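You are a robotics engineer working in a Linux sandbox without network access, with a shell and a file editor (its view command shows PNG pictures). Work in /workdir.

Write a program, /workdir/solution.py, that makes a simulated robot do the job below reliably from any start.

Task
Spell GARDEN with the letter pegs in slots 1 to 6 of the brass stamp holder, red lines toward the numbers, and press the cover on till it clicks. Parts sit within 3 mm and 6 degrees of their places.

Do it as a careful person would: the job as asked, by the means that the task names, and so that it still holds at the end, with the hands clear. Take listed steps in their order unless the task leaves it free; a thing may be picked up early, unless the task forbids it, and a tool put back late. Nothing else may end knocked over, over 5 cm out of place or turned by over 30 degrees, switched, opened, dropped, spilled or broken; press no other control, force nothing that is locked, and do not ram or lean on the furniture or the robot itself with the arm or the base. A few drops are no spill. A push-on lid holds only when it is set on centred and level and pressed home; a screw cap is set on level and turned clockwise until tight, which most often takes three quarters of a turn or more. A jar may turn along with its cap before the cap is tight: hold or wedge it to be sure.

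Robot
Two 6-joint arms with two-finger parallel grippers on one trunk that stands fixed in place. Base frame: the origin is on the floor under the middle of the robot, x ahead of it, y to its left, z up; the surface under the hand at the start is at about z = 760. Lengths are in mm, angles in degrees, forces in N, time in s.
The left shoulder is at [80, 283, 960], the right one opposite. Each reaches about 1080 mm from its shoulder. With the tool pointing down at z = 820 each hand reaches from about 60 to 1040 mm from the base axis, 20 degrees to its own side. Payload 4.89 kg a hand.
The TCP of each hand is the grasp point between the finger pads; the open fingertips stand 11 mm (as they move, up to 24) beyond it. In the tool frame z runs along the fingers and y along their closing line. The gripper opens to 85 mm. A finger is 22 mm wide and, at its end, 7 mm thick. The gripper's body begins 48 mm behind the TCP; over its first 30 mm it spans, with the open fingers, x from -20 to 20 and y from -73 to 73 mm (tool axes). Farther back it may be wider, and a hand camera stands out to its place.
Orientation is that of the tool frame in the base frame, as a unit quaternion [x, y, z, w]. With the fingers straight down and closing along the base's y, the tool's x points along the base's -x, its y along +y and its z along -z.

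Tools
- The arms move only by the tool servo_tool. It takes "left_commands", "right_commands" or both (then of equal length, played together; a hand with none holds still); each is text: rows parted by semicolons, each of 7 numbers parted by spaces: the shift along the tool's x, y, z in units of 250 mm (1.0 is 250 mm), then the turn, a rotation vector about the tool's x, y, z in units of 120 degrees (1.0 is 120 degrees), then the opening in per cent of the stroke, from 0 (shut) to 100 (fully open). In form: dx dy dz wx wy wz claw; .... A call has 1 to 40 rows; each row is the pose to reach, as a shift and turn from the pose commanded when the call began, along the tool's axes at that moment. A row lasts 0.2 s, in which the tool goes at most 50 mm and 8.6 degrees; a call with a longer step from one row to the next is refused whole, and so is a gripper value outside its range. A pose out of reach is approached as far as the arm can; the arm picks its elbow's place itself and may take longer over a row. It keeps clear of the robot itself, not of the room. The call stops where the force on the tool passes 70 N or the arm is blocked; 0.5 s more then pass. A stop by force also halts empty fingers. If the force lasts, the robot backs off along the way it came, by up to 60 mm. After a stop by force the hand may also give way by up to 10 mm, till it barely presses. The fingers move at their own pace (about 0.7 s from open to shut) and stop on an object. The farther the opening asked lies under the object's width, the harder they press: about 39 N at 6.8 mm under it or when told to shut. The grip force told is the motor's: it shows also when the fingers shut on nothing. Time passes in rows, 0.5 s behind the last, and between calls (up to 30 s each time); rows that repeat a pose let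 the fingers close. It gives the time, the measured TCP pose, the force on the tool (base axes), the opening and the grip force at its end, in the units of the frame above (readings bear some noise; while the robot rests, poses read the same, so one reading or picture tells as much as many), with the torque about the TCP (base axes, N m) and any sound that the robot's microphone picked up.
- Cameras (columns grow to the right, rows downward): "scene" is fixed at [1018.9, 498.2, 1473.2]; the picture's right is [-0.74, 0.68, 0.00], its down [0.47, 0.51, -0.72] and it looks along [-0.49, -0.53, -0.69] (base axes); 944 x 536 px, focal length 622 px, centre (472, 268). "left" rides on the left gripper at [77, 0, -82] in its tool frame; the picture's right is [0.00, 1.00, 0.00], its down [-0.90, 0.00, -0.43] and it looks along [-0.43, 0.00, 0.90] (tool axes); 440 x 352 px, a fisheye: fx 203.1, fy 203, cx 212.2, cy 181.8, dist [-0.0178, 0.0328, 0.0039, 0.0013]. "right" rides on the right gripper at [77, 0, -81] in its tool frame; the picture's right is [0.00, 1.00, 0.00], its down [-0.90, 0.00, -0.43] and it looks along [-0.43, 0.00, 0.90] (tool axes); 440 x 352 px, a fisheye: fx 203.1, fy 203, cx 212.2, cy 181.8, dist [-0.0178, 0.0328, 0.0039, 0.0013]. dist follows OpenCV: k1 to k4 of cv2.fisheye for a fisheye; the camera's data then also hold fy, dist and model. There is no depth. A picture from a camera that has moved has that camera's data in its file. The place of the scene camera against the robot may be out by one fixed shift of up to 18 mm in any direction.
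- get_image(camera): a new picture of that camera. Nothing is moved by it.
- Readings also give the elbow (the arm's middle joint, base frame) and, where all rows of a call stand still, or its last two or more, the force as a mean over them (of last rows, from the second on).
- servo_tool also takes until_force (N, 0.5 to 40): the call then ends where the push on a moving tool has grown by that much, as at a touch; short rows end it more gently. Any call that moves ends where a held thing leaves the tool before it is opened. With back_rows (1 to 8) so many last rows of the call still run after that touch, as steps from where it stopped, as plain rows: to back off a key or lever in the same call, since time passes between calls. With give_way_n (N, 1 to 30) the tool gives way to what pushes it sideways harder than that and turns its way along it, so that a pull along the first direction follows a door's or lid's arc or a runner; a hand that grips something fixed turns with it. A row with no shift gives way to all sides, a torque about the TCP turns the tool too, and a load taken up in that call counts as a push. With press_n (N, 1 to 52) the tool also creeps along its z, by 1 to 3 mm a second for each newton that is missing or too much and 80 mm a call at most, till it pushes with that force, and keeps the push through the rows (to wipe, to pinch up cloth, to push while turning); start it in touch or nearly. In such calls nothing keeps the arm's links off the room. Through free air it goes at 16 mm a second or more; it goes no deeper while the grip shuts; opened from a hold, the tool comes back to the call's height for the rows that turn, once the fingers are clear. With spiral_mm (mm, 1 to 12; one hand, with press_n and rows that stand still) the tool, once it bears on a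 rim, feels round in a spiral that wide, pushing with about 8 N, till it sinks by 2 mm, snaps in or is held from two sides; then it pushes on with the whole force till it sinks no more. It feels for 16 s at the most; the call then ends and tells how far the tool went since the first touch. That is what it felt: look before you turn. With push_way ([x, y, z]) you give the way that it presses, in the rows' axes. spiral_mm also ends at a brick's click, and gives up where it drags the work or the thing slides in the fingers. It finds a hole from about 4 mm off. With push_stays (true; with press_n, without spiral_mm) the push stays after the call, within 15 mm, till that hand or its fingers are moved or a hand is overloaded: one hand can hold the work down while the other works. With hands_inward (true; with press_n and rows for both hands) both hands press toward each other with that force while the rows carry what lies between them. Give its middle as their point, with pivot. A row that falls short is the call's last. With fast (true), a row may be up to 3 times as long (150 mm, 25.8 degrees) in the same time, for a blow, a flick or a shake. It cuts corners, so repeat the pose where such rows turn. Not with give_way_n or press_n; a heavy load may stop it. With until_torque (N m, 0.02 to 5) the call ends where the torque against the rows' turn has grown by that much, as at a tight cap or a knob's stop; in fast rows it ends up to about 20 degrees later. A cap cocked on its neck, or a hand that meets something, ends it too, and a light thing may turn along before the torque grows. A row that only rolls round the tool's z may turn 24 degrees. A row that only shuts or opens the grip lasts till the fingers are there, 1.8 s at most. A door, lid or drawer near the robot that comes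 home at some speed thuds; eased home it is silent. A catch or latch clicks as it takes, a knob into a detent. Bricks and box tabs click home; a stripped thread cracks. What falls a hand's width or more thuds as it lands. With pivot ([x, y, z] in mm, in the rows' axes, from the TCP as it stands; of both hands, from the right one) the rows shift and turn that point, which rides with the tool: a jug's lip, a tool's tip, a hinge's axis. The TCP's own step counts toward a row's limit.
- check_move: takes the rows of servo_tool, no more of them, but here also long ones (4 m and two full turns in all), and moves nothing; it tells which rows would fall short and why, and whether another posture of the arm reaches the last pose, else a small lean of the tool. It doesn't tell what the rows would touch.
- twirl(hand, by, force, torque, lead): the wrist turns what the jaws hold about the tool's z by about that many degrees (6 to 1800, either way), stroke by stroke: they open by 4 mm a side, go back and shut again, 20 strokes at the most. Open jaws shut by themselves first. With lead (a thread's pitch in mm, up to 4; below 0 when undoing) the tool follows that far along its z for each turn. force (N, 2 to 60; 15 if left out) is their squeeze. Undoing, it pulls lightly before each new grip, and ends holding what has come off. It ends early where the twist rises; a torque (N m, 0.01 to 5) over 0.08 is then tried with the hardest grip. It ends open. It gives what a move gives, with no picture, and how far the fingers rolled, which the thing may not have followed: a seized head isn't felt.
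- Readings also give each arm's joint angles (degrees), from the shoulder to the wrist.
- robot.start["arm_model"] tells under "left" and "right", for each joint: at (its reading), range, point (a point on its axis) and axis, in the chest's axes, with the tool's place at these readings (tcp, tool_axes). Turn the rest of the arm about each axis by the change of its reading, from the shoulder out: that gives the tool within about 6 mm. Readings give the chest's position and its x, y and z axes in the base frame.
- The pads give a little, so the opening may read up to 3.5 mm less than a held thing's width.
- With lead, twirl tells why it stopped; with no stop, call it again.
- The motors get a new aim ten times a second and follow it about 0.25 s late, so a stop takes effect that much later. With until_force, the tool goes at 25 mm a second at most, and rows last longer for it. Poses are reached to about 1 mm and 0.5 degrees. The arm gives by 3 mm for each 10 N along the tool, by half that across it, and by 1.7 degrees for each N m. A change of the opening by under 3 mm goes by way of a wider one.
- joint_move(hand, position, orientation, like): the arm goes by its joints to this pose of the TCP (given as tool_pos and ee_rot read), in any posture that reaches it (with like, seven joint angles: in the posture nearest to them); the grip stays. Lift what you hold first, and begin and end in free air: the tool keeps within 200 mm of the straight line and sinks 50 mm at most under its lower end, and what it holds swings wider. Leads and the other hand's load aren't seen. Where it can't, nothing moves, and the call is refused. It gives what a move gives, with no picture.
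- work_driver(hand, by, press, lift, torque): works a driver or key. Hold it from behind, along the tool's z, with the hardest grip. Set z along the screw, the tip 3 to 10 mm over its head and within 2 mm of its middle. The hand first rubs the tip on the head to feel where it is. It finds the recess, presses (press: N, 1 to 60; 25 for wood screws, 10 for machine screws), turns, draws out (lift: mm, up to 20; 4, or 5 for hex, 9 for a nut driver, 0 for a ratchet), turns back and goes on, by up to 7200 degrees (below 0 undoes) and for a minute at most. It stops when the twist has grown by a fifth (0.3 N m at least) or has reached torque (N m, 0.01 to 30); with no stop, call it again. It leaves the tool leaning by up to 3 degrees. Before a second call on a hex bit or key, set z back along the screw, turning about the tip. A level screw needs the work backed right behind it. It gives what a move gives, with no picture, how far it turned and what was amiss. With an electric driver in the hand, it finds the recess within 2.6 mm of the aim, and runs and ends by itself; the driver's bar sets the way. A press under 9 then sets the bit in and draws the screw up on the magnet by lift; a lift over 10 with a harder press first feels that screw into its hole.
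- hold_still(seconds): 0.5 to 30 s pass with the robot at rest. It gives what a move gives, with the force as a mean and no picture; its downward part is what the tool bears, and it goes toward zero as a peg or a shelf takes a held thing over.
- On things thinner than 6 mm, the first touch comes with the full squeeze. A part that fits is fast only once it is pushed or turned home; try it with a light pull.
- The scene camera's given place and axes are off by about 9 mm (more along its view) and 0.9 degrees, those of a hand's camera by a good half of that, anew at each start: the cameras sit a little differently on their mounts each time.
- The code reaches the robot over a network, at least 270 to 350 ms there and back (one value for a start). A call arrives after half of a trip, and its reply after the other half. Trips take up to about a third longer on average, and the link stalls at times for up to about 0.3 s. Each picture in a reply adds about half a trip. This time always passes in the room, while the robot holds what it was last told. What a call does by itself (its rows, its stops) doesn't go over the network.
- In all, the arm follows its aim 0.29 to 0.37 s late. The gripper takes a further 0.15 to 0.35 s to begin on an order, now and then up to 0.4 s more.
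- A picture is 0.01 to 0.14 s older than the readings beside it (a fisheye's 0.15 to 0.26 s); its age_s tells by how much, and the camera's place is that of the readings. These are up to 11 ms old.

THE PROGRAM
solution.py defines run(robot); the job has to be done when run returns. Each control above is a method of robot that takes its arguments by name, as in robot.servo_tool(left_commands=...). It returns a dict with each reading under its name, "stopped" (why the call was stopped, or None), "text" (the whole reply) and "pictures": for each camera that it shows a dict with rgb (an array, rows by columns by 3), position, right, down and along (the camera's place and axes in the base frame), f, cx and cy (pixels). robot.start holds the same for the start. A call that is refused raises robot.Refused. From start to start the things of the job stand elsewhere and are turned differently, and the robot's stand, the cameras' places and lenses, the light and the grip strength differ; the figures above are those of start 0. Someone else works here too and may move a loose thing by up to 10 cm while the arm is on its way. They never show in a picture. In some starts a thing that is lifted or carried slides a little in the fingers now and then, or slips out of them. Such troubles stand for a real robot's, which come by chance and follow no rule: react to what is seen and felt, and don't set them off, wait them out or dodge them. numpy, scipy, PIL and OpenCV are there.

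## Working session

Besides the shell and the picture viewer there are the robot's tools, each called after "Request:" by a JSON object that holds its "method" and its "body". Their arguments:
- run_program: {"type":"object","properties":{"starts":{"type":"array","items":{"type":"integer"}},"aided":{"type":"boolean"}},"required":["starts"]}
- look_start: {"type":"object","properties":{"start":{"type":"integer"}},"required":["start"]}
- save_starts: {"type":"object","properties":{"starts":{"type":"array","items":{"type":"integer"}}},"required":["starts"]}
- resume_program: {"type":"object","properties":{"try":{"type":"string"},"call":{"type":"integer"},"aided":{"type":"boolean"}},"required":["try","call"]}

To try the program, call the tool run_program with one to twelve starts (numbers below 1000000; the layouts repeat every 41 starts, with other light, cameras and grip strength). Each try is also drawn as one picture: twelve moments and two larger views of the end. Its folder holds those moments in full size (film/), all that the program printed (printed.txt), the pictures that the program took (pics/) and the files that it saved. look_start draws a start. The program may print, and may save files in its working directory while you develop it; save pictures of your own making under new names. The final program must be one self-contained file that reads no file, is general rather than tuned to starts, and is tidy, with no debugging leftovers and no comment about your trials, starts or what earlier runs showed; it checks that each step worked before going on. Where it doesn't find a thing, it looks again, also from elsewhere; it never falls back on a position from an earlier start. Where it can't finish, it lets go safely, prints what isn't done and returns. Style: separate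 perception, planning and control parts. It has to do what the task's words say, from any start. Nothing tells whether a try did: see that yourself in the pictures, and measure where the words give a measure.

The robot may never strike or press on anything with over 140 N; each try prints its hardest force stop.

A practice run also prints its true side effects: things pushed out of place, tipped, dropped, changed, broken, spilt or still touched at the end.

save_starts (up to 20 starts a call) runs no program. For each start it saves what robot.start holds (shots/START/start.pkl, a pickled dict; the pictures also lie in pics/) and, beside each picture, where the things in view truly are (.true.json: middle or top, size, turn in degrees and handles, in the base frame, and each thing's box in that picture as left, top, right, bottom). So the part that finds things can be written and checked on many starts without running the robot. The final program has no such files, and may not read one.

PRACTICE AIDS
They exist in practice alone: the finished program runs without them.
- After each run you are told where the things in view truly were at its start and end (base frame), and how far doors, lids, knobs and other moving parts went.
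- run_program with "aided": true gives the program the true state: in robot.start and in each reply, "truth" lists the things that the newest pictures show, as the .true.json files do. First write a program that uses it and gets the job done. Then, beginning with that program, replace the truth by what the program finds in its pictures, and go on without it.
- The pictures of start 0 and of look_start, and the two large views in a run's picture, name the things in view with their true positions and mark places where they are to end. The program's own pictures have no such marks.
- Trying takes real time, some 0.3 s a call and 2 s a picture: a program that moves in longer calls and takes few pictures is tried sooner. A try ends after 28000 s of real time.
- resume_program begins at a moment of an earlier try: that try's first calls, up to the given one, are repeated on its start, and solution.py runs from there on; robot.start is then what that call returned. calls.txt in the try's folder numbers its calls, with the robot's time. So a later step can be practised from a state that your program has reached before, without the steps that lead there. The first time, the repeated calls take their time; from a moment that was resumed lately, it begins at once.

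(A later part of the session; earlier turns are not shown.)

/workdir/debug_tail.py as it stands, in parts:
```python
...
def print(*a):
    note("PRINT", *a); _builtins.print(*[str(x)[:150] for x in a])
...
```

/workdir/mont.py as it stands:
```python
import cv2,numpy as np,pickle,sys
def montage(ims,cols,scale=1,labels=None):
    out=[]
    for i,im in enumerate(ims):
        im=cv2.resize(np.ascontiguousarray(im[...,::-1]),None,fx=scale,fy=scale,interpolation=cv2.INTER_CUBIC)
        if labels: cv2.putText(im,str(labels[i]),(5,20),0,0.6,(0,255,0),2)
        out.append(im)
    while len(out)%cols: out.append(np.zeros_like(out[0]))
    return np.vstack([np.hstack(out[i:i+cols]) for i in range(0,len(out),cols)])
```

Request:
{"method": "run_program", "body": {"starts": [1000,1001,1002,1003,1004,1005,1006,1007,1008,1009,1010,1011]}}

```text
start 1000: the program ran to its end; ended at 742 s after 291 calls; force stops 0; side effects: none; picture: runs/034_start1000/film.png
truly, at the start (base frame, mm): stamp holder middle [654.0, 22.0, 777.0], turned 166.0 degrees; letter g peg middle [518.0, 106.0, 786.0], turned -95.0 degrees; letter a peg middle [701.0, 285.0, 786.0], turned -88.0 degrees; letter r peg middle [566.0, -287.0, 786.0], turned 34.0 degrees; letter d peg middle [594.0, 341.0, 770.0], turned 118.0 degrees; letter e peg middle [664.0, 155.0, 786.0], turned -100.0 degrees; letter n peg middle [596.0, -388.0, 773.0], turned 175.0 degrees; clear cover middle [519.0, -188.0, 789.0], turned -90.0 degrees; letter t peg middle [607.0, 240.0, 786.0], turned -4.0 degrees; letter s peg middle [671.0, 208.0, 786.0], turned 177.0 degrees; letter b peg middle [568.0, -240.0, 786.0], turned 90.0 degrees; first letter board middle [613.0, 208.0, 764.0],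 turned -88.0 degrees; second letter board middle [623.0, -243.0, 764.0], turned -93.0 degrees; square acrylic block middle [802.0, -172.0, 770.0], turned -77.0 degrees; long lettering stamp middle [802.0, -172.0, 764.0], turned 103.0 degrees; ink pad lid middle [864.0, -278.0, 766.0], turned -4.0 degrees
truly, at the end (base frame, mm): stamp holder middle [654.0, 23.0, 777.0], turned 166.0 degrees; letter g peg middle [707.0, 6.0, 779.0], turned 166.0 degrees; letter a peg middle [685.0, 12.0, 779.0], turned 166.0 degrees; letter r peg middle [664.0, 17.0, 779.0], turned 166.0 degrees; letter d peg middle [643.0, 23.0, 779.0], turned 166.0 degrees; letter e peg middle [621.0, 28.0, 779.0], turned 166.0 degrees; letter n peg middle [600.0, 33.0, 779.0], turned 166.0 degrees; clear cover middle [653.0, 20.0, 805.0], turned -14.0 degrees; letter b peg middle [568.0, -240.0, 786.0], turned 90.0 degrees; letter t peg middle [607.0, 239.0, 786.0], turned -5.0 degrees; white tag middle [790.0, -610.0, 760.0], turned -96.0 degrees; second letter board middle [623.0, -243.0, 764.0], turned -93.0 degrees; first letter board middle [613.0, 208.0, 764.0], turned -88.0 degrees; letter s peg middle [671.0, 208.0, 786.0], turned 177.0 degrees
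truly, parts that move: heat tool switch slides from 0 (shut) to 12 (open) mm: 0 at the start, 0 to 0 on the way, 0 at the end
set_letter: the peg is not where it was
set_letter: the left hand lost what it held
restore: the left hand lost what it held
GARDEN is set and the cover has clicked on.

start 1001: the program ran to its end; ended at 558 s after 227 calls; force stops 0; side effects: none; picture: runs/034_start1001/film.png
truly, at the start (base frame, mm): stamp holder middle [703.0, 94.0, 777.0], turned 132.0 degrees; letter g peg middle [618.0, 392.0, 786.0], turned -5.0 degrees; letter a peg middle [756.0, 263.0, 786.0], turned 87.0 degrees; letter r peg middle [799.0, -233.0, 773.0], turned 97.0 degrees; letter d peg middle [676.0, 259.0, 786.0], turned -33.0 degrees; letter e peg middle [628.0, 433.0, 786.0], turned 130.0 degrees; letter n peg middle [646.0, -243.0, 786.0], turned 74.0 degrees; clear cover middle [699.0, -164.0, 793.0], turned -90.0 degrees; letter t peg middle [673.0, 366.0, 786.0], turned -18.0 degrees; letter s peg middle [728.0, 320.0, 786.0], turned 163.0 degrees; first letter board middle [671.0, 334.0, 764.0], turned -102.0 degrees; letter b peg middle [599.0, -164.0, 786.0], turned 93.0 degrees; second letter board middle [654.0, -164.0, 764.0], turned -90.0 degrees; No 7 number stamp middle [1041.0, 428.0, 769.0], turned -80.0 degrees; pink ledger card middle [916.0, 133.0, 763.0], turned -82.0 degrees; 11 Janvier 1896 date stamp middle [1044.0, 384.0, 769.0], turned -80.0 degrees
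truly, at the end (base frame, mm): stamp holder middle [639.0, 123.0, 777.0], turned 135.0 degrees; letter g peg middle [676.0, 82.0, 779.0], turned 135.0 degrees; letter a peg middle [660.0, 98.0, 779.0], turned 135.0 degrees; letter r peg middle [644.0, 113.0, 779.0], turned 135.0 degrees; letter d peg middle [629.0, 129.0, 779.0], turned 136.0 degrees; letter e peg middle [613.0, 145.0, 779.0], turned 135.0 degrees; letter n peg middle [598.0, 160.0, 779.0], turned 135.0 degrees; clear cover middle [637.0, 121.0, 805.0], turned -45.0 degrees; letter t peg middle [673.0, 366.0, 786.0], turned -18.0 degrees; first letter board middle [671.0, 334.0, 764.0], turned -102.0 degrees; letter s peg middle [728.0, 320.0, 786.0], turned 163.0 degrees; white tag middle [840.0, -510.0, 760.0], turned -96.0 degrees; letter b peg middle [599.0, -164.0, 786.0], turned 93.0 degrees
GARDEN is set and the cover has clicked on.

start 1002: the program ran to its end; ended at 511 s after 200 calls; force stops 0; side effects: none; picture: runs/034_start1002/film.png
truly, at the start (base frame, mm): stamp holder middle [681.0, 131.0, 777.0], turned 156.0 degrees; letter g peg middle [683.0, 369.0, 786.0], turned -2.0 degrees; letter a peg middle [754.0, 360.0, 786.0], turned 65.0 degrees; letter r peg middle [651.0, 68.0, 773.0], turned -2.0 degrees; letter d peg middle [584.0, 362.0, 786.0], turned 28.0 degrees; letter e peg middle [783.0, 262.0, 778.0], turned 41.0 degrees; letter n peg middle [704.0, -13.0, 786.0], turned -67.0 degrees; clear cover middle [716.0, -203.0, 789.0], turned -107.0 degrees; letter t peg middle [660.0, 441.0, 786.0], turned -10.0 degrees; first letter board middle [663.0, 409.0, 764.0], turned -94.0 degrees; letter b peg middle [610.0, -89.0, 786.0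], turned 91.0 degrees; letter s peg middle [721.0, 403.0, 786.0], turned 171.0 degrees; second letter board middle [665.0, -91.0, 764.0], turned -92.0 degrees
truly, at the end (base frame, mm): stamp holder middle [681.0, 131.0, 777.0], turned 156.0 degrees; letter g peg middle [730.0, 106.0, 779.0], turned 156.0 degrees; letter a peg middle [710.0, 115.0, 779.0], turned 156.0 degrees; letter r peg middle [689.0, 124.0, 779.0], turned 156.0 degrees; letter d peg middle [669.0, 133.0, 779.0], turned 156.0 degrees; letter e peg middle [649.0, 142.0, 779.0], turned 156.0 degrees; letter n peg middle [629.0, 151.0, 779.0], turned 155.0 degrees; clear cover middle [680.0, 128.0, 805.0], turned -24.0 degrees; letter t peg middle [660.0, 441.0, 786.0], turned -10.0 degrees; first letter board middle [663.0, 409.0, 764.0], turned -94.0 degrees; letter s peg middle [721.0, 403.0, 786.0], turned 171.0 degrees; white tag middle [840.0, -460.0, 760.0], turned -96.0 degrees
truly, parts that move: heat tool switch slides from 0 (shut) to 12 (open) mm: 0 at the start, 0 to 0 on the way, 0 at the end
GARDEN is set and the cover has clicked on.

start 1003: the program ran to its end; ended at 520 s after 204 calls; force stops 0; side effects: none; picture: runs/034_start1003/film.png
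truly, at the start (base frame, mm): stamp holder middle [650.0, -58.0, 777.0], turned -21.0 degrees; letter g peg middle [624.0, 84.0, 770.0], turned -86.0 degrees; letter a peg middle [574.0, 59.0, 778.0], turned 88.0 degrees; letter r peg middle [609.0, -192.0, 786.0], turned -132.0 degrees; letter d peg middle [560.0, 213.0, 786.0], turned -111.0 degrees; letter e peg middle [633.0, 47.0, 778.0], turned -172.0 degrees; letter n peg middle [702.0, -191.0, 786.0], turned -158.0 degrees; clear cover middle [745.0, -359.0, 789.0], turned 155.0 degrees; letter s peg middle [684.0, 199.0, 786.0], turned 165.0 degrees; letter t peg middle [628.0, 244.0, 786.0], turned -16.0 degrees; first letter board middle [627.0, 211.0, 764.0], turned -100.0 degrees; letter b peg middle [575.0, -290.0, 786.0], turned 93.0 degrees; second letter board middle [630.0, -290.0, 764.0], turned -90.0 degrees; square acrylic block middle [802.0, -222.0, 770.0], turned -77.0 degrees; long lettering stamp middle [802.0, -222.0, 764.0], turned 103.0 degrees; pink ledger card middle [865.0, -17.0, 763.0], turned -82.0 degrees
truly, at the end (base frame, mm): stamp holder middle [650.0, -58.0, 777.0], turned -21.0 degrees; letter g peg middle [601.0, -35.0, 779.0], turned -22.0 degrees; letter a peg middle [621.0, -43.0, 779.0], turned -22.0 degrees; letter r peg middle [642.0, -51.0, 779.0], turned -22.0 degrees; letter d peg middle [662.0, -59.0, 779.0], turned -21.0 degrees; letter e peg middle [682.0, -67.0, 779.0], turned -22.0 degrees; letter n peg middle [703.0, -75.0, 779.0], turned -22.0 degrees; clear cover middle [652.0, -55.0, 805.0], turned 159.0 degrees; letter b peg middle [575.0, -290.0, 786.0], turned 93.0 degrees; second letter board middle [630.0, -290.0, 764.0], turned -90.0 degrees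; letter t peg middle [628.0, 244.0, 786.0], turned -16.0 degrees; white tag middle [790.0, -660.0, 760.0], turned -96.0 degrees; first letter board middle [627.0, 211.0, 764.0], turned -100.0 degrees; letter s peg middle [684.0, 199.0, 786.0], turned 165.0 degrees
GARDEN is set and the cover has clicked on.

start 1004: the program ran to its end; ended at 549 s after 220 calls; force stops 0; side effects: none; picture: runs/034_start1004/film.png
truly, at the start (base frame, mm): stamp holder middle [700.0, -75.0, 777.0], turned -89.0 degrees; letter g peg middle [730.0, 178.0, 770.0], turned 176.0 degrees; letter a peg middle [696.0, 74.0, 786.0], turned 165.0 degrees; letter r peg middle [585.0, -182.0, 778.0], turned -173.0 degrees; letter d peg middle [605.0, 252.0, 786.0], turned -111.0 degrees; letter e peg middle [645.0, 296.0, 773.0], turned 20.0 degrees; letter n peg middle [607.0, -305.0, 786.0], turned 177.0 degrees; clear cover middle [654.0, -328.0, 793.0], turned -81.0 degrees; letter t peg middle [603.0, 184.0, 786.0], turned -11.0 degrees; first letter board middle [605.0, 152.0, 764.0], turned -95.0 degrees; letter s peg middle [662.0, 145.0, 786.0], turned 170.0 degrees; letter b peg middle [555.0, -343.0, 786.0], turned 102.0 degrees; second letter board middle [610.0, -335.0, 764.0], turned -81.0 degrees; square acrylic block middle [802.0, -222.0, 770.0], turned -77.0 degrees; long lettering stamp middle [802.0, -222.0, 764.0], turned 103.0 degrees; ink pad lid middle [864.0, -328.0, 766.0], turned -4.0 degrees
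truly, at the end (base frame, mm): stamp holder middle [700.0, -75.0, 777.0], turned -89.0 degrees; letter g peg middle [702.0, -20.0, 779.0], turned -89.0 degrees; letter a peg middle [703.0, -42.0, 779.0], turned -89.0 degrees; letter r peg middle [703.0, -63.0, 779.0], turned -89.0 degrees; letter d peg middle [703.0, -86.0, 779.0], turned -89.0 degrees; letter e peg middle [703.0, -108.0, 779.0], turned -89.0 degrees; letter n peg middle [703.0, -130.0, 779.0], turned -90.0 degrees; clear cover middle [703.0, -75.0, 805.0], turned -89.0 degrees; letter b peg middle [555.0, -343.0, 786.0], turned 102.0 degrees; second letter board middle [610.0, -335.0, 764.0], turned -81.0 degrees; letter t peg middle [603.0, 184.0, 786.0], turned -11.0 degrees; first letter board middle [605.0, 152.0, 764.0], turned -95.0 degrees
GARDEN is set and the cover has clicked on.

start 1005: the program ran to its end; ended at 602 s after 231 calls; force stops 0; side effects: none; picture: runs/034_start1005/film.png
truly, at the start (base frame, mm): stamp holder middle [632.0, 7.0, 777.0], turned -179.0 degrees; letter g peg middle [481.0, 311.0, 770.0], turned -178.0 degrees; letter a peg middle [722.0, 394.0, 773.0], turned -7.0 degrees; letter r peg middle [756.0, -226.0, 773.0], turned -90.0 degrees; letter d peg middle [537.0, 190.0, 786.0], turned 156.0 degrees; letter e peg middle [663.0, 192.0, 786.0], turned 179.0 degrees; letter n peg middle [591.0, -274.0, 786.0], turned 7.0 degrees; clear cover middle [650.0, -142.0, 789.0], turned 99.0 degrees; letter b peg middle [557.0, -175.0, 786.0], turned 91.0 degrees; second letter board middle [612.0, -177.0, 764.0], turned -92.0 degrees; letter t peg middle [618.0, 300.0, 786.0], turned -16.0 degrees; letter s peg middle [674.0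, 256.0, 786.0], turned 165.0 degrees; first letter board middle [618.0, 268.0, 764.0], turned -100.0 degrees; square acrylic block middle [802.0, -122.0, 770.0], turned -77.0 degrees; long lettering stamp middle [802.0, -122.0, 764.0], turned 103.0 degrees; ink pad lid middle [864.0, -228.0, 766.0], turned -4.0 degrees
truly, at the end (base frame, mm): stamp holder middle [630.0, 5.0, 777.0], turned 180.0 degrees; letter g peg middle [685.0, 2.0, 779.0], turned -180.0 degrees; letter a peg middle [663.0, 2.0, 779.0], turned 180.0 degrees; letter r peg middle [642.0, 2.0, 779.0], turned 180.0 degrees; letter d peg middle [619.0, 2.0, 779.0], turned 180.0 degrees; letter e peg middle [598.0, 2.0, 779.0], turned 180.0 degrees; letter n peg middle [575.0, 2.0, 779.0], turned 180.0 degrees; clear cover middle [630.0, 2.0, 805.0], turned 180.0 degrees; letter t peg middle [618.0, 300.0, 786.0], turned -16.0 degrees; first letter board middle [618.0, 268.0, 764.0], turned -100.0 degrees; white tag middle [790.0, -560.0, 760.0], turned -96.0 degrees; letter s peg middle [674.0, 256.0, 786.0], turned 165.0 degrees; letter b peg middle [557.0, -175.0, 786.0], turned 91.0 degrees; second letter board middle [612.0, -177.0, 764.0], turned -92.0 degrees; heat tool switch middle [910.0, -571.0, 820.0], slid to 0.0 (shut 0.0, open 12.0)
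truly, parts that move: heat tool switch slides from 0 (shut) to 12 (open) mm: 0 at the start, 0 to 0 on the way, 0 at the end
GARDEN is set and the cover has clicked on.

start 1006: the program ran to its end; ended at 596 s after 237 calls; force stops 0; side effects: none; picture: runs/034_start1006/film.png
truly, at the start (base frame, mm): stamp holder middle [675.0, -81.0, 777.0], turned 137.0 degrees; letter g peg middle [645.0, 277.0, 786.0], turned -84.0 degrees; letter a peg middle [821.0, 232.0, 773.0], turned -169.0 degrees; letter r peg middle [605.0, -340.0, 786.0], turned 90.0 degrees; letter d peg middle [541.0, 110.0, 773.0], turned 93.0 degrees; letter e peg middle [707.0, 105.0, 786.0], turned 56.0 degrees; letter n peg middle [534.0, -193.0, 770.0], turned 174.0 degrees; clear cover middle [730.0, -309.0, 793.0], turned -85.0 degrees; letter t peg middle [680.0, 231.0, 786.0], turned -6.0 degrees; first letter board middle [685.0, 199.0, 764.0], turned -90.0 degrees; letter s peg middle [743.0, 197.0, 786.0], turned 175.0 degrees; letter b peg middle [625.0, -290.0, 786.0], turned 93.0 degrees; second letter board middle [680.0, -290.0, 764.0], turned -90.0 degrees; square acrylic block middle [852.0, -222.0, 770.0], turned -77.0 degrees
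truly, at the end (base frame, mm): stamp holder middle [674.0, -81.0, 777.0], turned 138.0 degrees; letter g peg middle [713.0, -120.0, 779.0], turned 138.0 degrees; letter a peg middle [697.0, -105.0, 779.0], turned 137.0 degrees; letter r peg middle [680.0, -90.0, 779.0], turned 137.0 degrees; letter d peg middle [664.0, -76.0, 779.0], turned 138.0 degrees; letter e peg middle [648.0, -61.0, 779.0], turned 137.0 degrees; letter n peg middle [632.0, -46.0, 779.0], turned 138.0 degrees; clear cover middle [672.0, -83.0, 805.0], turned -42.0 degrees; letter b peg middle [625.0, -290.0, 786.0], turned 93.0 degrees; second letter board middle [680.0, -290.0, 764.0], turned -90.0 degrees; letter t peg middle [680.0, 231.0, 786.0], turned -6.0 degrees; white tag middle [840.0, -660.0, 760.0], turned -96.0 degrees; first letter board middle [685.0, 199.0, 764.0], turned -90.0 degrees
GARDEN is set and the cover has clicked on.

start 1007: the program ran to its end; ended at 433 s after 182 calls; force stops 0; side effects: none; picture: runs/034_start1007/film.png
truly, at the start (base frame, mm): stamp holder middle [655.0, -46.0, 777.0], turned -62.0 degrees; letter g peg middle [709.0, 154.0, 786.0], turned -130.0 degrees; letter a peg middle [546.0, 136.0, 786.0], turned -121.0 degrees; letter r peg middle [533.0, -242.0, 786.0], turned -30.0 degrees; letter d peg middle [743.0, 172.0, 778.0], turned 118.0 degrees; letter e peg middle [566.0, 281.0, 786.0], turned -111.0 degrees; letter n peg middle [481.0, -381.0, 773.0], turned 153.0 degrees; clear cover middle [698.0, -387.0, 789.0], turned -10.0 degrees; letter b peg middle [575.0, -290.0, 786.0], turned 93.0 degrees; second letter board middle [630.0, -290.0, 764.0], turned -90.0 degrees; letter t peg middle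 [622.0, 246.0, 786.0], turned -8.0 degrees; letter s peg middle [684.0, 210.0, 786.0], turned 173.0 degrees; first letter board middle [626.0, 214.0, 764.0], turned -92.0 degrees; square acrylic block middle [802.0, -222.0, 770.0], turned -77.0 degrees; long lettering stamp middle [802.0, -222.0, 764.0], turned 103.0 degrees; ink pad lid middle [864.0, -328.0, 766.0], turned -4.0 degrees
truly, at the end (base frame, mm): stamp holder middle [654.0, -45.0, 777.0], turned -62.0 degrees; letter g peg middle [631.0, 4.0, 779.0], turned -62.0 degrees; letter a peg middle [642.0, -15.0, 779.0], turned -62.0 degrees; letter r peg middle [652.0, -34.0, 779.0], turned -62.0 degrees; letter d peg middle [662.0, -54.0, 779.0], turned -62.0 degrees; letter e peg middle [673.0, -73.0, 779.0], turned -62.0 degrees; letter n peg middle [683.0, -92.0, 779.0], turned -62.0 degrees; clear cover middle [657.0, -44.0, 805.0], turned -62.0 degrees; letter b peg middle [575.0, -290.0, 786.0], turned 93.0 degrees; second letter board middle [630.0, -290.0, 764.0], turned -90.0 degrees; letter t peg middle [622.0, 246.0, 786.0], turned -8.0 degrees; white tag middle [790.0, -660.0, 760.0], turned -96.0 degrees; first letter board middle [626.0, 214.0, 764.0], turned -92.0 degrees; letter s peg middle [684.0, 210.0, 786.0], turned 173.0 degrees
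GARDEN is set and the cover has clicked on.

start 1008: the program ran to its end; ended at 465 s after 191 calls; force stops 0; side effects: none; picture: runs/034_start1008/film.png
truly, at the start (base frame, mm): stamp holder middle [629.0, -36.0, 777.0], turned 127.0 degrees; letter g peg middle [611.0, 133.0, 786.0], turned -145.0 degrees; letter a peg middle [629.0, 329.0, 773.0], turned -162.0 degrees; letter r peg middle [516.0, -395.0, 778.0], turned 57.0 degrees; letter d peg middle [567.0, 267.0, 786.0], turned 173.0 degrees; letter e peg middle [681.0, 111.0, 786.0], turned 30.0 degrees; letter n peg middle [589.0, -327.0, 786.0], turned -39.0 degrees; clear cover middle [664.0, -401.0, 785.0], turned 3.0 degrees; letter t peg middle [632.0, 207.0, 786.0], turned -1.0 degrees; letter b peg middle [552.0, -282.0, 786.0], turned 91.0 degrees; letter s peg middle [698.0, 179.0, 786.0], turned -180.0 degrees; first letter board middle [640.0, 175.0, 764.0], turned -85.0 degrees; second letter board middle [607.0, -284.0, 764.0], turned -92.0 degrees; square acrylic block middle [802.0, -222.0, 770.0], turned -77.0 degrees; long lettering stamp middle [802.0, -222.0, 764.0], turned 103.0 degrees; pink ledger card middle [865.0, -17.0, 763.0], turned -82.0 degrees
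truly, at the end (base frame, mm): stamp holder middle [629.0, -36.0, 777.0], turned 127.0 degrees; letter g peg middle [660.0, -82.0, 779.0], turned 127.0 degrees; letter a peg middle [646.0, -64.0, 779.0], turned 127.0 degrees; letter r peg middle [633.0, -47.0, 779.0], turned 127.0 degrees; letter d peg middle [620.0, -29.0, 779.0], turned 127.0 degrees; letter e peg middle [607.0, -11.0, 779.0], turned 127.0 degrees; letter n peg middle [593.0, 6.0, 779.0], turned 127.0 degrees; clear cover middle [627.0, -38.0, 805.0], turned -53.0 degrees; letter b peg middle [552.0, -282.0, 786.0], turned 91.0 degrees; second letter board middle [607.0, -284.0, 764.0], turned -92.0 degrees; letter t peg middle [632.0, 207.0, 786.0], turned -1.0 degrees; first letter board middle [640.0, 175.0, 764.0], turned -85.0 degrees; letter s peg middle [698.0, 179.0, 786.0], turned -180.0 degrees
GARDEN is set and the cover has clicked on.

start 1009: the program ran to its end; ended at 667 s after 262 calls; force stops 0; side effects: none; picture: runs/034_start1009/film.png
truly, at the start (base frame, mm): stamp holder middle [623.0, 129.0, 777.0], turned -153.0 degrees; letter g peg middle [679.0, 419.0, 786.0], turned -65.0 degrees; letter a peg middle [582.0, 291.0, 786.0], turned 68.0 degrees; letter r peg middle [524.0, -274.0, 770.0], turned -95.0 degrees; letter d peg middle [488.0, 261.0, 770.0], turned 165.0 degrees; letter e peg middle [501.0, 328.0, 770.0], turned 33.0 degrees; letter n peg middle [592.0, -83.0, 786.0], turned -119.0 degrees; clear cover middle [680.0, -248.0, 789.0], turned 127.0 degrees; letter b peg middle [553.0, -142.0, 786.0], turned 89.0 degrees; second letter board middle [608.0, -145.0, 764.0], turned -94.0 degrees; letter t peg middle [638.0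, 356.0, 786.0], turned -10.0 degrees; square acrylic block middle [802.0, -72.0, 770.0], turned -77.0 degrees; letter s peg middle [699.0, 318.0, 786.0], turned 171.0 degrees; long lettering stamp middle [802.0, -72.0, 764.0], turned 103.0 degrees; first letter board middle [641.0, 324.0, 764.0], turned -94.0 degrees; ink pad lid middle [864.0, -178.0, 766.0], turned -4.0 degrees
truly, at the end (base frame, mm): stamp holder middle [550.0, 80.0, 777.0], turned -151.0 degrees; letter g peg middle [600.0, 105.0, 779.0], turned -151.0 degrees; letter a peg middle [580.0, 94.0, 779.0], turned -151.0 degrees; letter r peg middle [561.0, 83.0, 779.0], turned -150.0 degrees; letter d peg middle [541.0, 72.0, 779.0], turned -151.0 degrees; letter e peg middle [523.0, 61.0, 779.0], turned -151.0 degrees; letter n peg middle [503.0, 50.0, 779.0], turned -151.0 degrees; clear cover middle [551.0, 78.0, 805.0], turned -151.0 degrees; letter t peg middle [638.0, 356.0, 786.0], turned -10.0 degrees; first letter board middle [641.0, 324.0, 764.0], turned -94.0 degrees; letter s peg middle [699.0, 318.0, 786.0], turned 171.0 degrees; white tag middle [790.0, -510.0, 760.0], turned -96.0 degrees; letter b peg middle [553.0, -142.0, 786.0], turned 89.0 degrees; heat tool switch middle [910.0, -521.0, 820.0], slid to 0.0 (shut 0.0, open 12.0)
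truly, parts that move: heat tool switch slides from 0 (shut) to 12 (open) mm: 0 at the start, 0 to 0 on the way, 0 at the end
set_letter: the left hand lost what it held
GARDEN is set and the cover has clicked on.

start 1010: the program ran to its end; ended at 404 s after 169 calls; force stops 0; side effects: none; picture: runs/034_start1010/film.png
truly, at the start (base frame, mm): stamp holder middle [643.0, -87.0, 777.0], turned 169.0 degrees; letter g peg middle [557.0, 239.0, 786.0], turned -81.0 degrees; letter a peg middle [709.0, 282.0, 786.0], turned -61.0 degrees; letter r peg middle [608.0, -321.0, 786.0], turned -151.0 degrees; letter d peg middle [574.0, 158.0, 786.0], turned 16.0 degrees; letter e peg middle [505.0, 246.0, 778.0], turned 98.0 degrees; letter n peg middle [702.0, -332.0, 786.0], turned 13.0 degrees; clear cover middle [652.0, -296.0, 793.0], turned -87.0 degrees; letter t peg middle [625.0, 232.0, 786.0], turned -14.0 degrees; letter s peg middle [683.0, 190.0, 786.0], turned 167.0 degrees; first letter board middle [626.0, 200.0, 764.0], turned -98.0 degrees; letter b peg middle [553.0, -301.0, 786.0], turned 96.0 degrees; second letter board middle [608.0, -298.0, 764.0], turned -87.0 degrees; square acrylic block middle [802.0, -222.0, 770.0], turned -77.0 degrees; long lettering stamp middle [802.0, -222.0, 764.0], turned 103.0 degrees
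truly, at the end (base frame, mm): stamp holder middle [643.0, -87.0, 777.0], turned 169.0 degrees; letter g peg middle [696.0, -100.0, 779.0], turned 169.0 degrees; letter a peg middle [675.0, -96.0, 779.0], turned 169.0 degrees; letter r peg middle [653.0, -92.0, 779.0], turned 170.0 degrees; letter d peg middle [631.0, -87.0, 779.0], turned 169.0 degrees; letter e peg middle [609.0, -84.0, 779.0], turned 169.0 degrees; letter n peg middle [588.0, -79.0, 779.0], turned 169.0 degrees; clear cover middle [642.0, -90.0, 805.0], turned -11.0 degrees; letter b peg middle [553.0, -301.0, 786.0], turned 96.0 degrees; second letter board middle [608.0, -298.0, 764.0], turned -87.0 degrees; letter t peg middle [625.0, 232.0, 786.0], turned -14.0 degrees; white tag middle [790.0, -660.0, 760.0], turned -96.0 degrees; first letter board middle [626.0, 200.0, 764.0], turned -98.0 degrees; letter s peg middle [683.0, 190.0, 786.0], turned 167.0 degrees
GARDEN is set and the cover has clicked on.

start 1011: the program ran to its end; ended at 496 s after 199 calls; force stops 0; side effects: none; picture: runs/034_start1011/film.png
truly, at the start (base frame, mm): stamp holder middle [625.0, -13.0, 777.0], turned -146.0 degrees; letter g peg middle [652.0, 309.0, 786.0], turned -159.0 degrees; letter a peg middle [653.0, 206.0, 786.0], turned -21.0 degrees; letter r peg middle [567.0, -395.0, 770.0], turned -85.0 degrees; letter d peg middle [546.0, 185.0, 786.0], turned 31.0 degrees; letter e peg middle [525.0, 308.0, 786.0], turned -170.0 degrees; letter n peg middle [479.0, -146.0, 773.0], turned 83.0 degrees; clear cover middle [675.0, -240.0, 793.0], turned -90.0 degrees; letter t peg middle [606.0, 294.0, 786.0], turned -2.0 degrees; letter s peg middle [671.0, 264.0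, 786.0], turned 179.0 degrees; first letter board middle [613.0, 262.0, 764.0], turned -86.0 degrees; letter b peg middle [575.0, -240.0, 786.0], turned 93.0 degrees; second letter board middle [630.0, -240.0, 764.0], turned -90.0 degrees; square acrylic block middle [802.0, -172.0, 770.0], turned -77.0 degrees; long lettering stamp middle [802.0, -172.0, 764.0], turned 103.0 degrees
truly, at the end (base frame, mm): stamp holder middle [625.0, -13.0, 777.0], turned -146.0 degrees; letter g peg middle [672.0, 16.0, 779.0], turned -146.0 degrees; letter a peg middle [653.0, 3.0, 779.0], turned -146.0 degrees; letter r peg middle [635.0, -9.0, 779.0], turned -146.0 degrees; letter d peg middle [617.0, -21.0, 779.0], turned -146.0 degrees; letter e peg middle [599.0, -33.0, 779.0], turned -146.0 degrees; letter n peg middle [580.0, -46.0, 779.0], turned -146.0 degrees; clear cover middle [626.0, -15.0, 805.0], turned -146.0 degrees; letter t peg middle [606.0, 294.0, 786.0], turned -2.0 degrees; letter b peg middle [575.0, -240.0, 786.0], turned 93.0 degrees; first letter board middle [613.0, 262.0, 764.0], turned -86.0 degrees; letter s peg middle [671.0, 264.0, 786.0], turned 179.0 degrees; white tag middle [790.0, -610.0, 760.0], turned -96.0 degrees; second letter board middle [630.0, -240.0, 764.0], turned -90.0 degrees
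truly, parts that move: heat tool switch slides from 0 (shut) to 12 (open) mm: 0 at the start, 0 to 0 on the way, 0 at the end
GARDEN is set and the cover has clicked on.
```

```bash
cd /workdir; ls runs/034_start1000 runs/034_start1000/film; cat runs/034_start1000/printed.txt; cat check.py; tail -3 runs/034_start1000/calls.txt
```

```text
runs/034_start1000:
calls.txt
film
film.png
pics
printed.txt
solution.py

runs/034_start1000/film:
00_0s.png
01_27s.png
02_55s.png
03_90s.png
04_145s.png
05_182s.png
06_234s.png
07_294s.png
08_371s.png
09_491s.png
10_612s.png
11_742s.png
set_letter: the peg is not where it was
set_letter: the left hand lost what it held
restore: the left hand lost what it held
GARDEN is set and the cover has clicked on.
"""judge aided runs from their last truth: python check.py 031"""
import sys,glob,pickle,numpy as np
for d in sorted(glob.glob(f'/workdir/runs/{sys.argv[1]}*')):
    L=pickle.load(open(d+'/log.pkl','rb')); T={}
    for n,k,r in L['calls']:
        for t in r.get('truth') or []: T[t['name']]=t
    h=T['stamp holder']; a=np.radians(h['yaw']); x=np.array([np.cos(a),np.sin(a)]); y=np.array([-x[1],x[0]]); out=[]
    for i,c in enumerate('garden'):
        t=T[f'letter {c} peg']; e=np.array(t['centre'][:2])-h['centre'][:2]-x*(i-2.5)*22-y*3
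        out.append((np.hypot(*e),abs(t['centre'][2]-779),abs((t['yaw']-h['yaw']+180)%360-180)))
    c=T['clear cover']; m=np.max(out,0)
    print(d[-12:],'pegs xy %.1f z %.0f yaw %.0f'%tuple(m),'cover z',c['centre'][2],'tilt',c['tilt'],'OK' if m[0]<3 and m[1]<2 and m[2]<4 and c['centre'][2]<807 else 'FAIL')
289 733.2 s servo_tool
290 733.6 s get_image
291 742.0 s servo_tool
```

View /workdir/runs/034_start1000/film.png

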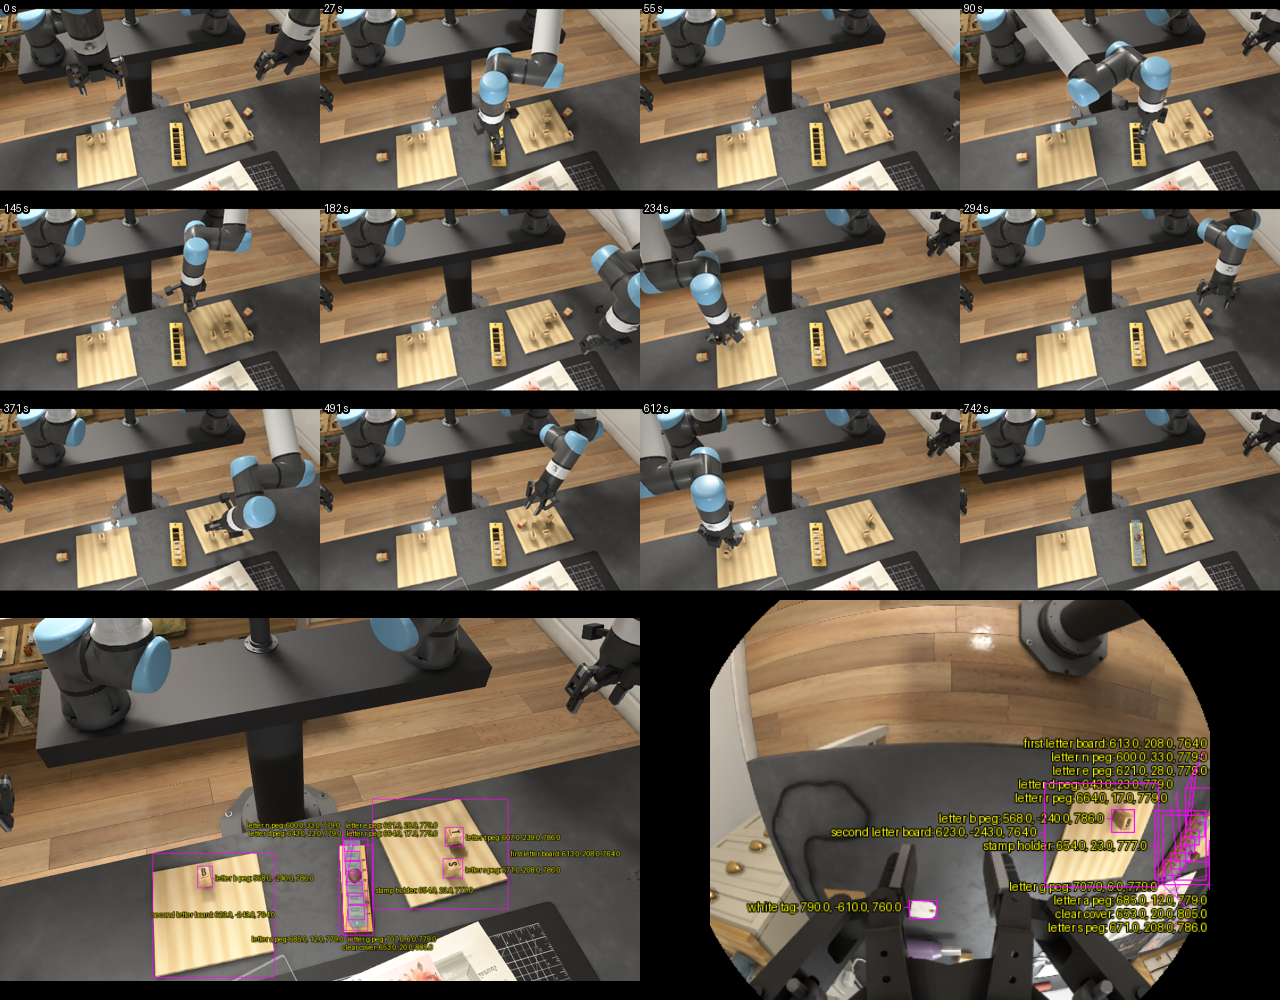

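View /workdir/runs/034_start1009/film.png

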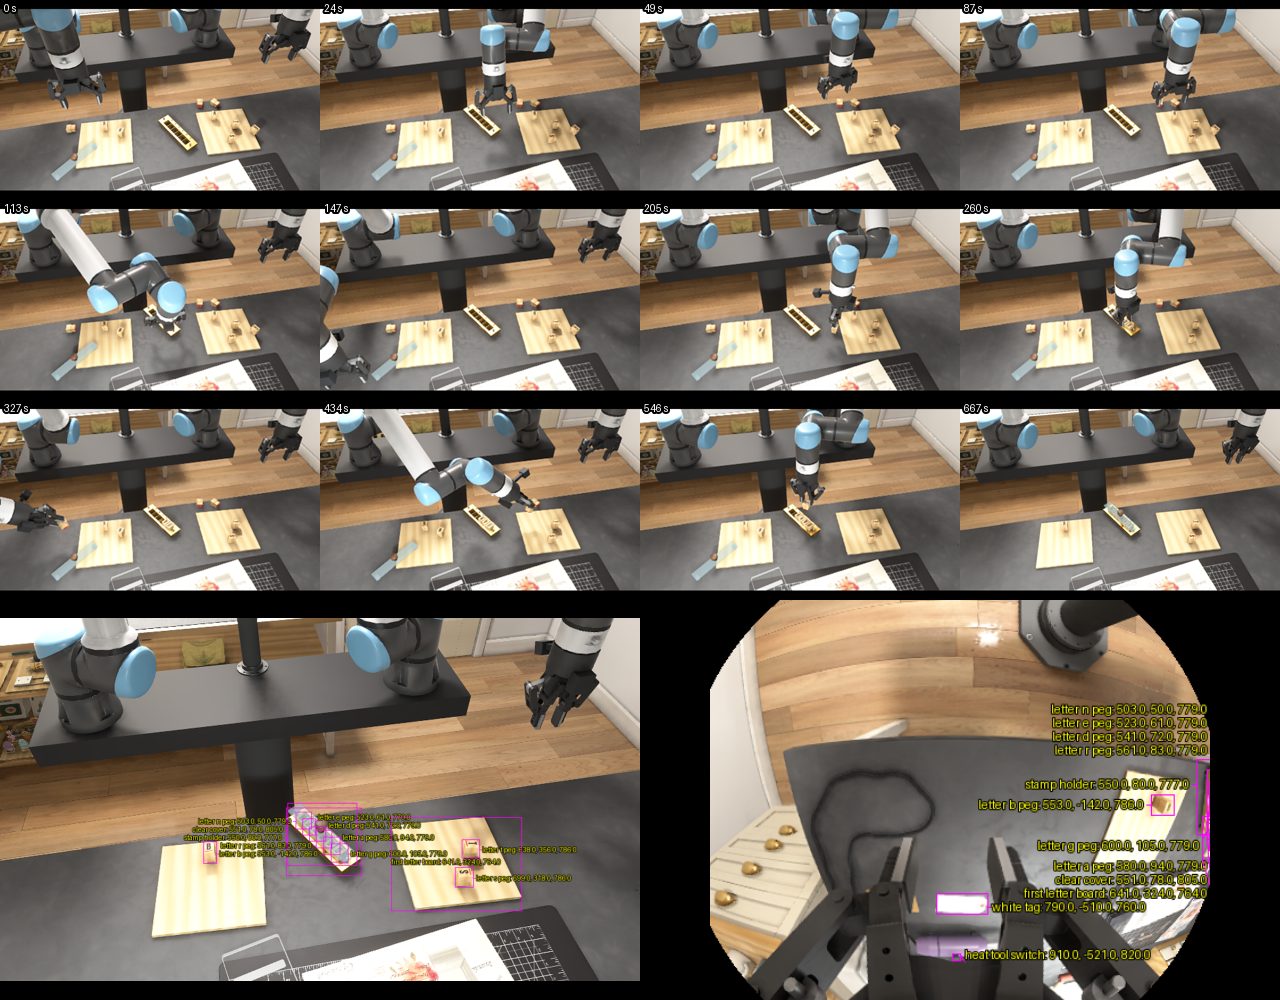

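```bash
cd /workdir && ls runs/034_start1000/pics | grep png | tail -45 | tr '\n' ' '; sed -n 235,291p runs/034_start1000/calls.txt | tr '\n' ';'; python - <<'E'
import glob,cv2
from mont import montage
fs=sorted(glob.glob('runs/034_start1000/pics/*.png'))[-16:]
cv2.imwrite('tmp/a.png',montage([cv2.resize(cv2.imread(f)[...,::-1],None,fx=.8,fy=.8) for f in fs],4,labels=[f[-14:-4] for f in fs]))
E
```

```text
164_left.png 167_left.png 178_left.png 181_left.png 183_left.png 186_left.png 193_left.png 195_left.png 197_left.png 201_left.png 203_left.png 205_left.png 207_left.png 210_left.png 212_left.png 214_left.png 224_left.png 226_left.png 228_left.png 231_left.png 242_left.png 246_left.png 248_left.png 253_left.png 256_left.png 261_left.png 263_left.png 268_left.png 272_right.png 283_right.png 287_right.png 289_right.png 294_right.png 297_right.png 301_right.png 303_right.png 305_right.png 307_right.png 309_right.png 314_right.png 316_right.png 324_left.png 331_left.png 333_left.png 335_left.png 235 598.3 s servo_tool;236 602.2 s servo_tool;237 603.9 s servo_tool;238 606.2 s servo_tool;239 611.5 s servo_tool;240 613.9 s servo_tool;241 614.3 s get_image;242 617.4 s servo_tool;243 619.1 s servo_tool;244 623.8 s servo_tool;245 624.1 s get_image;246 627.2 s servo_tool;247 627.6 s get_image;248 629.5 s servo_tool;249 633.2 s servo_tool;250 634.9 s servo_tool;251 636.5 s servo_tool;252 636.8 s get_image;253 642.5 s servo_tool;254 643.7 s servo_tool;255 644.1 s get_image;256 649.6 s servo_tool;257 651.6 s servo_tool;258 652.0 s get_image;259 656.0 s servo_tool;260 656.5 s get_image;261 660.1 s servo_tool;262 660.5 s get_image;263 665.6 s servo_tool;264 666.0 s get_image;265 677.4 s servo_tool;266 677.7 s get_image;267 680.8 s servo_tool;268 682.6 s servo_tool;269 687.2 s servo_tool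;270 687.5 s get_image;271 691.1 s servo_tool;272 691.4 s get_image;273 693.5 s servo_tool;274 697.1 s servo_tool;275 699.2 s servo_tool;276 700.9 s servo_tool;277 702.5 s servo_tool;278 707.2 s servo_tool;279 712.3 s servo_tool;280 712.8 s get_image;281 716.0 s servo_tool;282 717.8 s servo_tool;283 722.3 s servo_tool;284 723.9 s servo_tool;285 727.9 s servo_tool;286 728.3 s get_image;287 730.5 s servo_tool;288 730.9 s get_image;289 733.2 s servo_tool;290 733.6 s get_image;291 742.0 s servo_tool;
```

View /workdir/tmp/a.png

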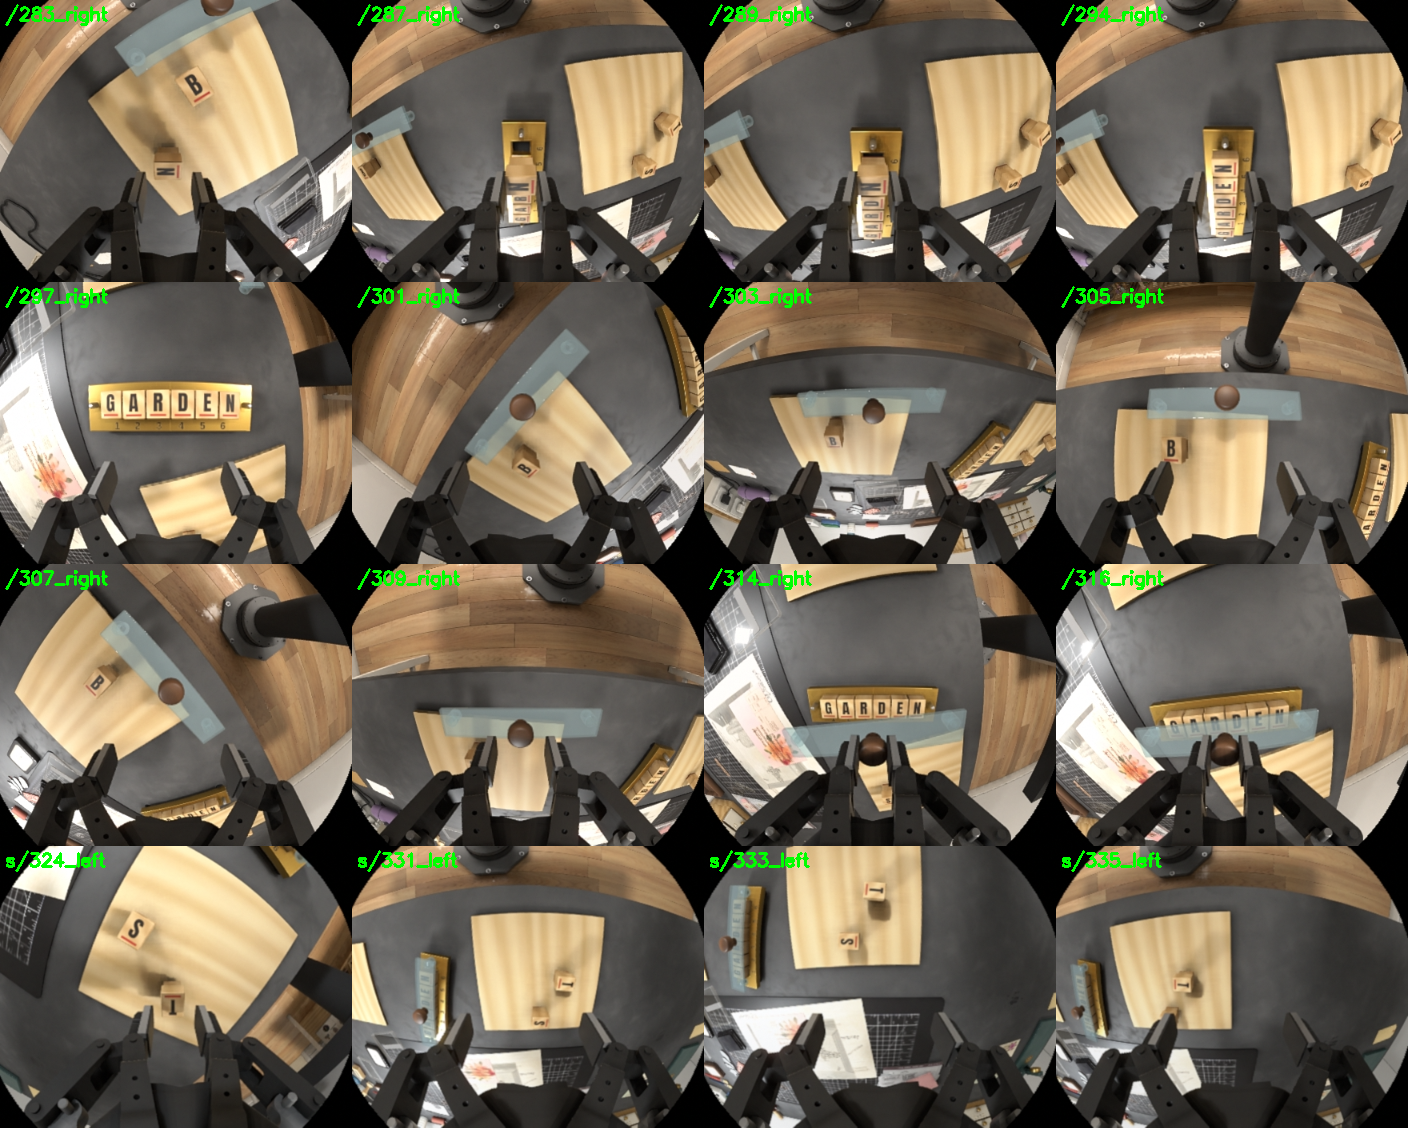

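```bash
cd /workdir && python - <<'E'
import glob,cv2
from mont import montage
fs=[f for f in sorted(glob.glob('runs/034_start1000/pics/*left.png')) if 140<=int(f.split('/')[-1][:3])<=250]
print(len(fs))
cv2.imwrite('tmp/a.png',montage([cv2.resize(cv2.imread(f)[:280,40:400,::-1],None,fx=.66,fy=.66) for f in fs],6,labels=[f[-12:-9] for f in fs]))
E
```

```text
30
```

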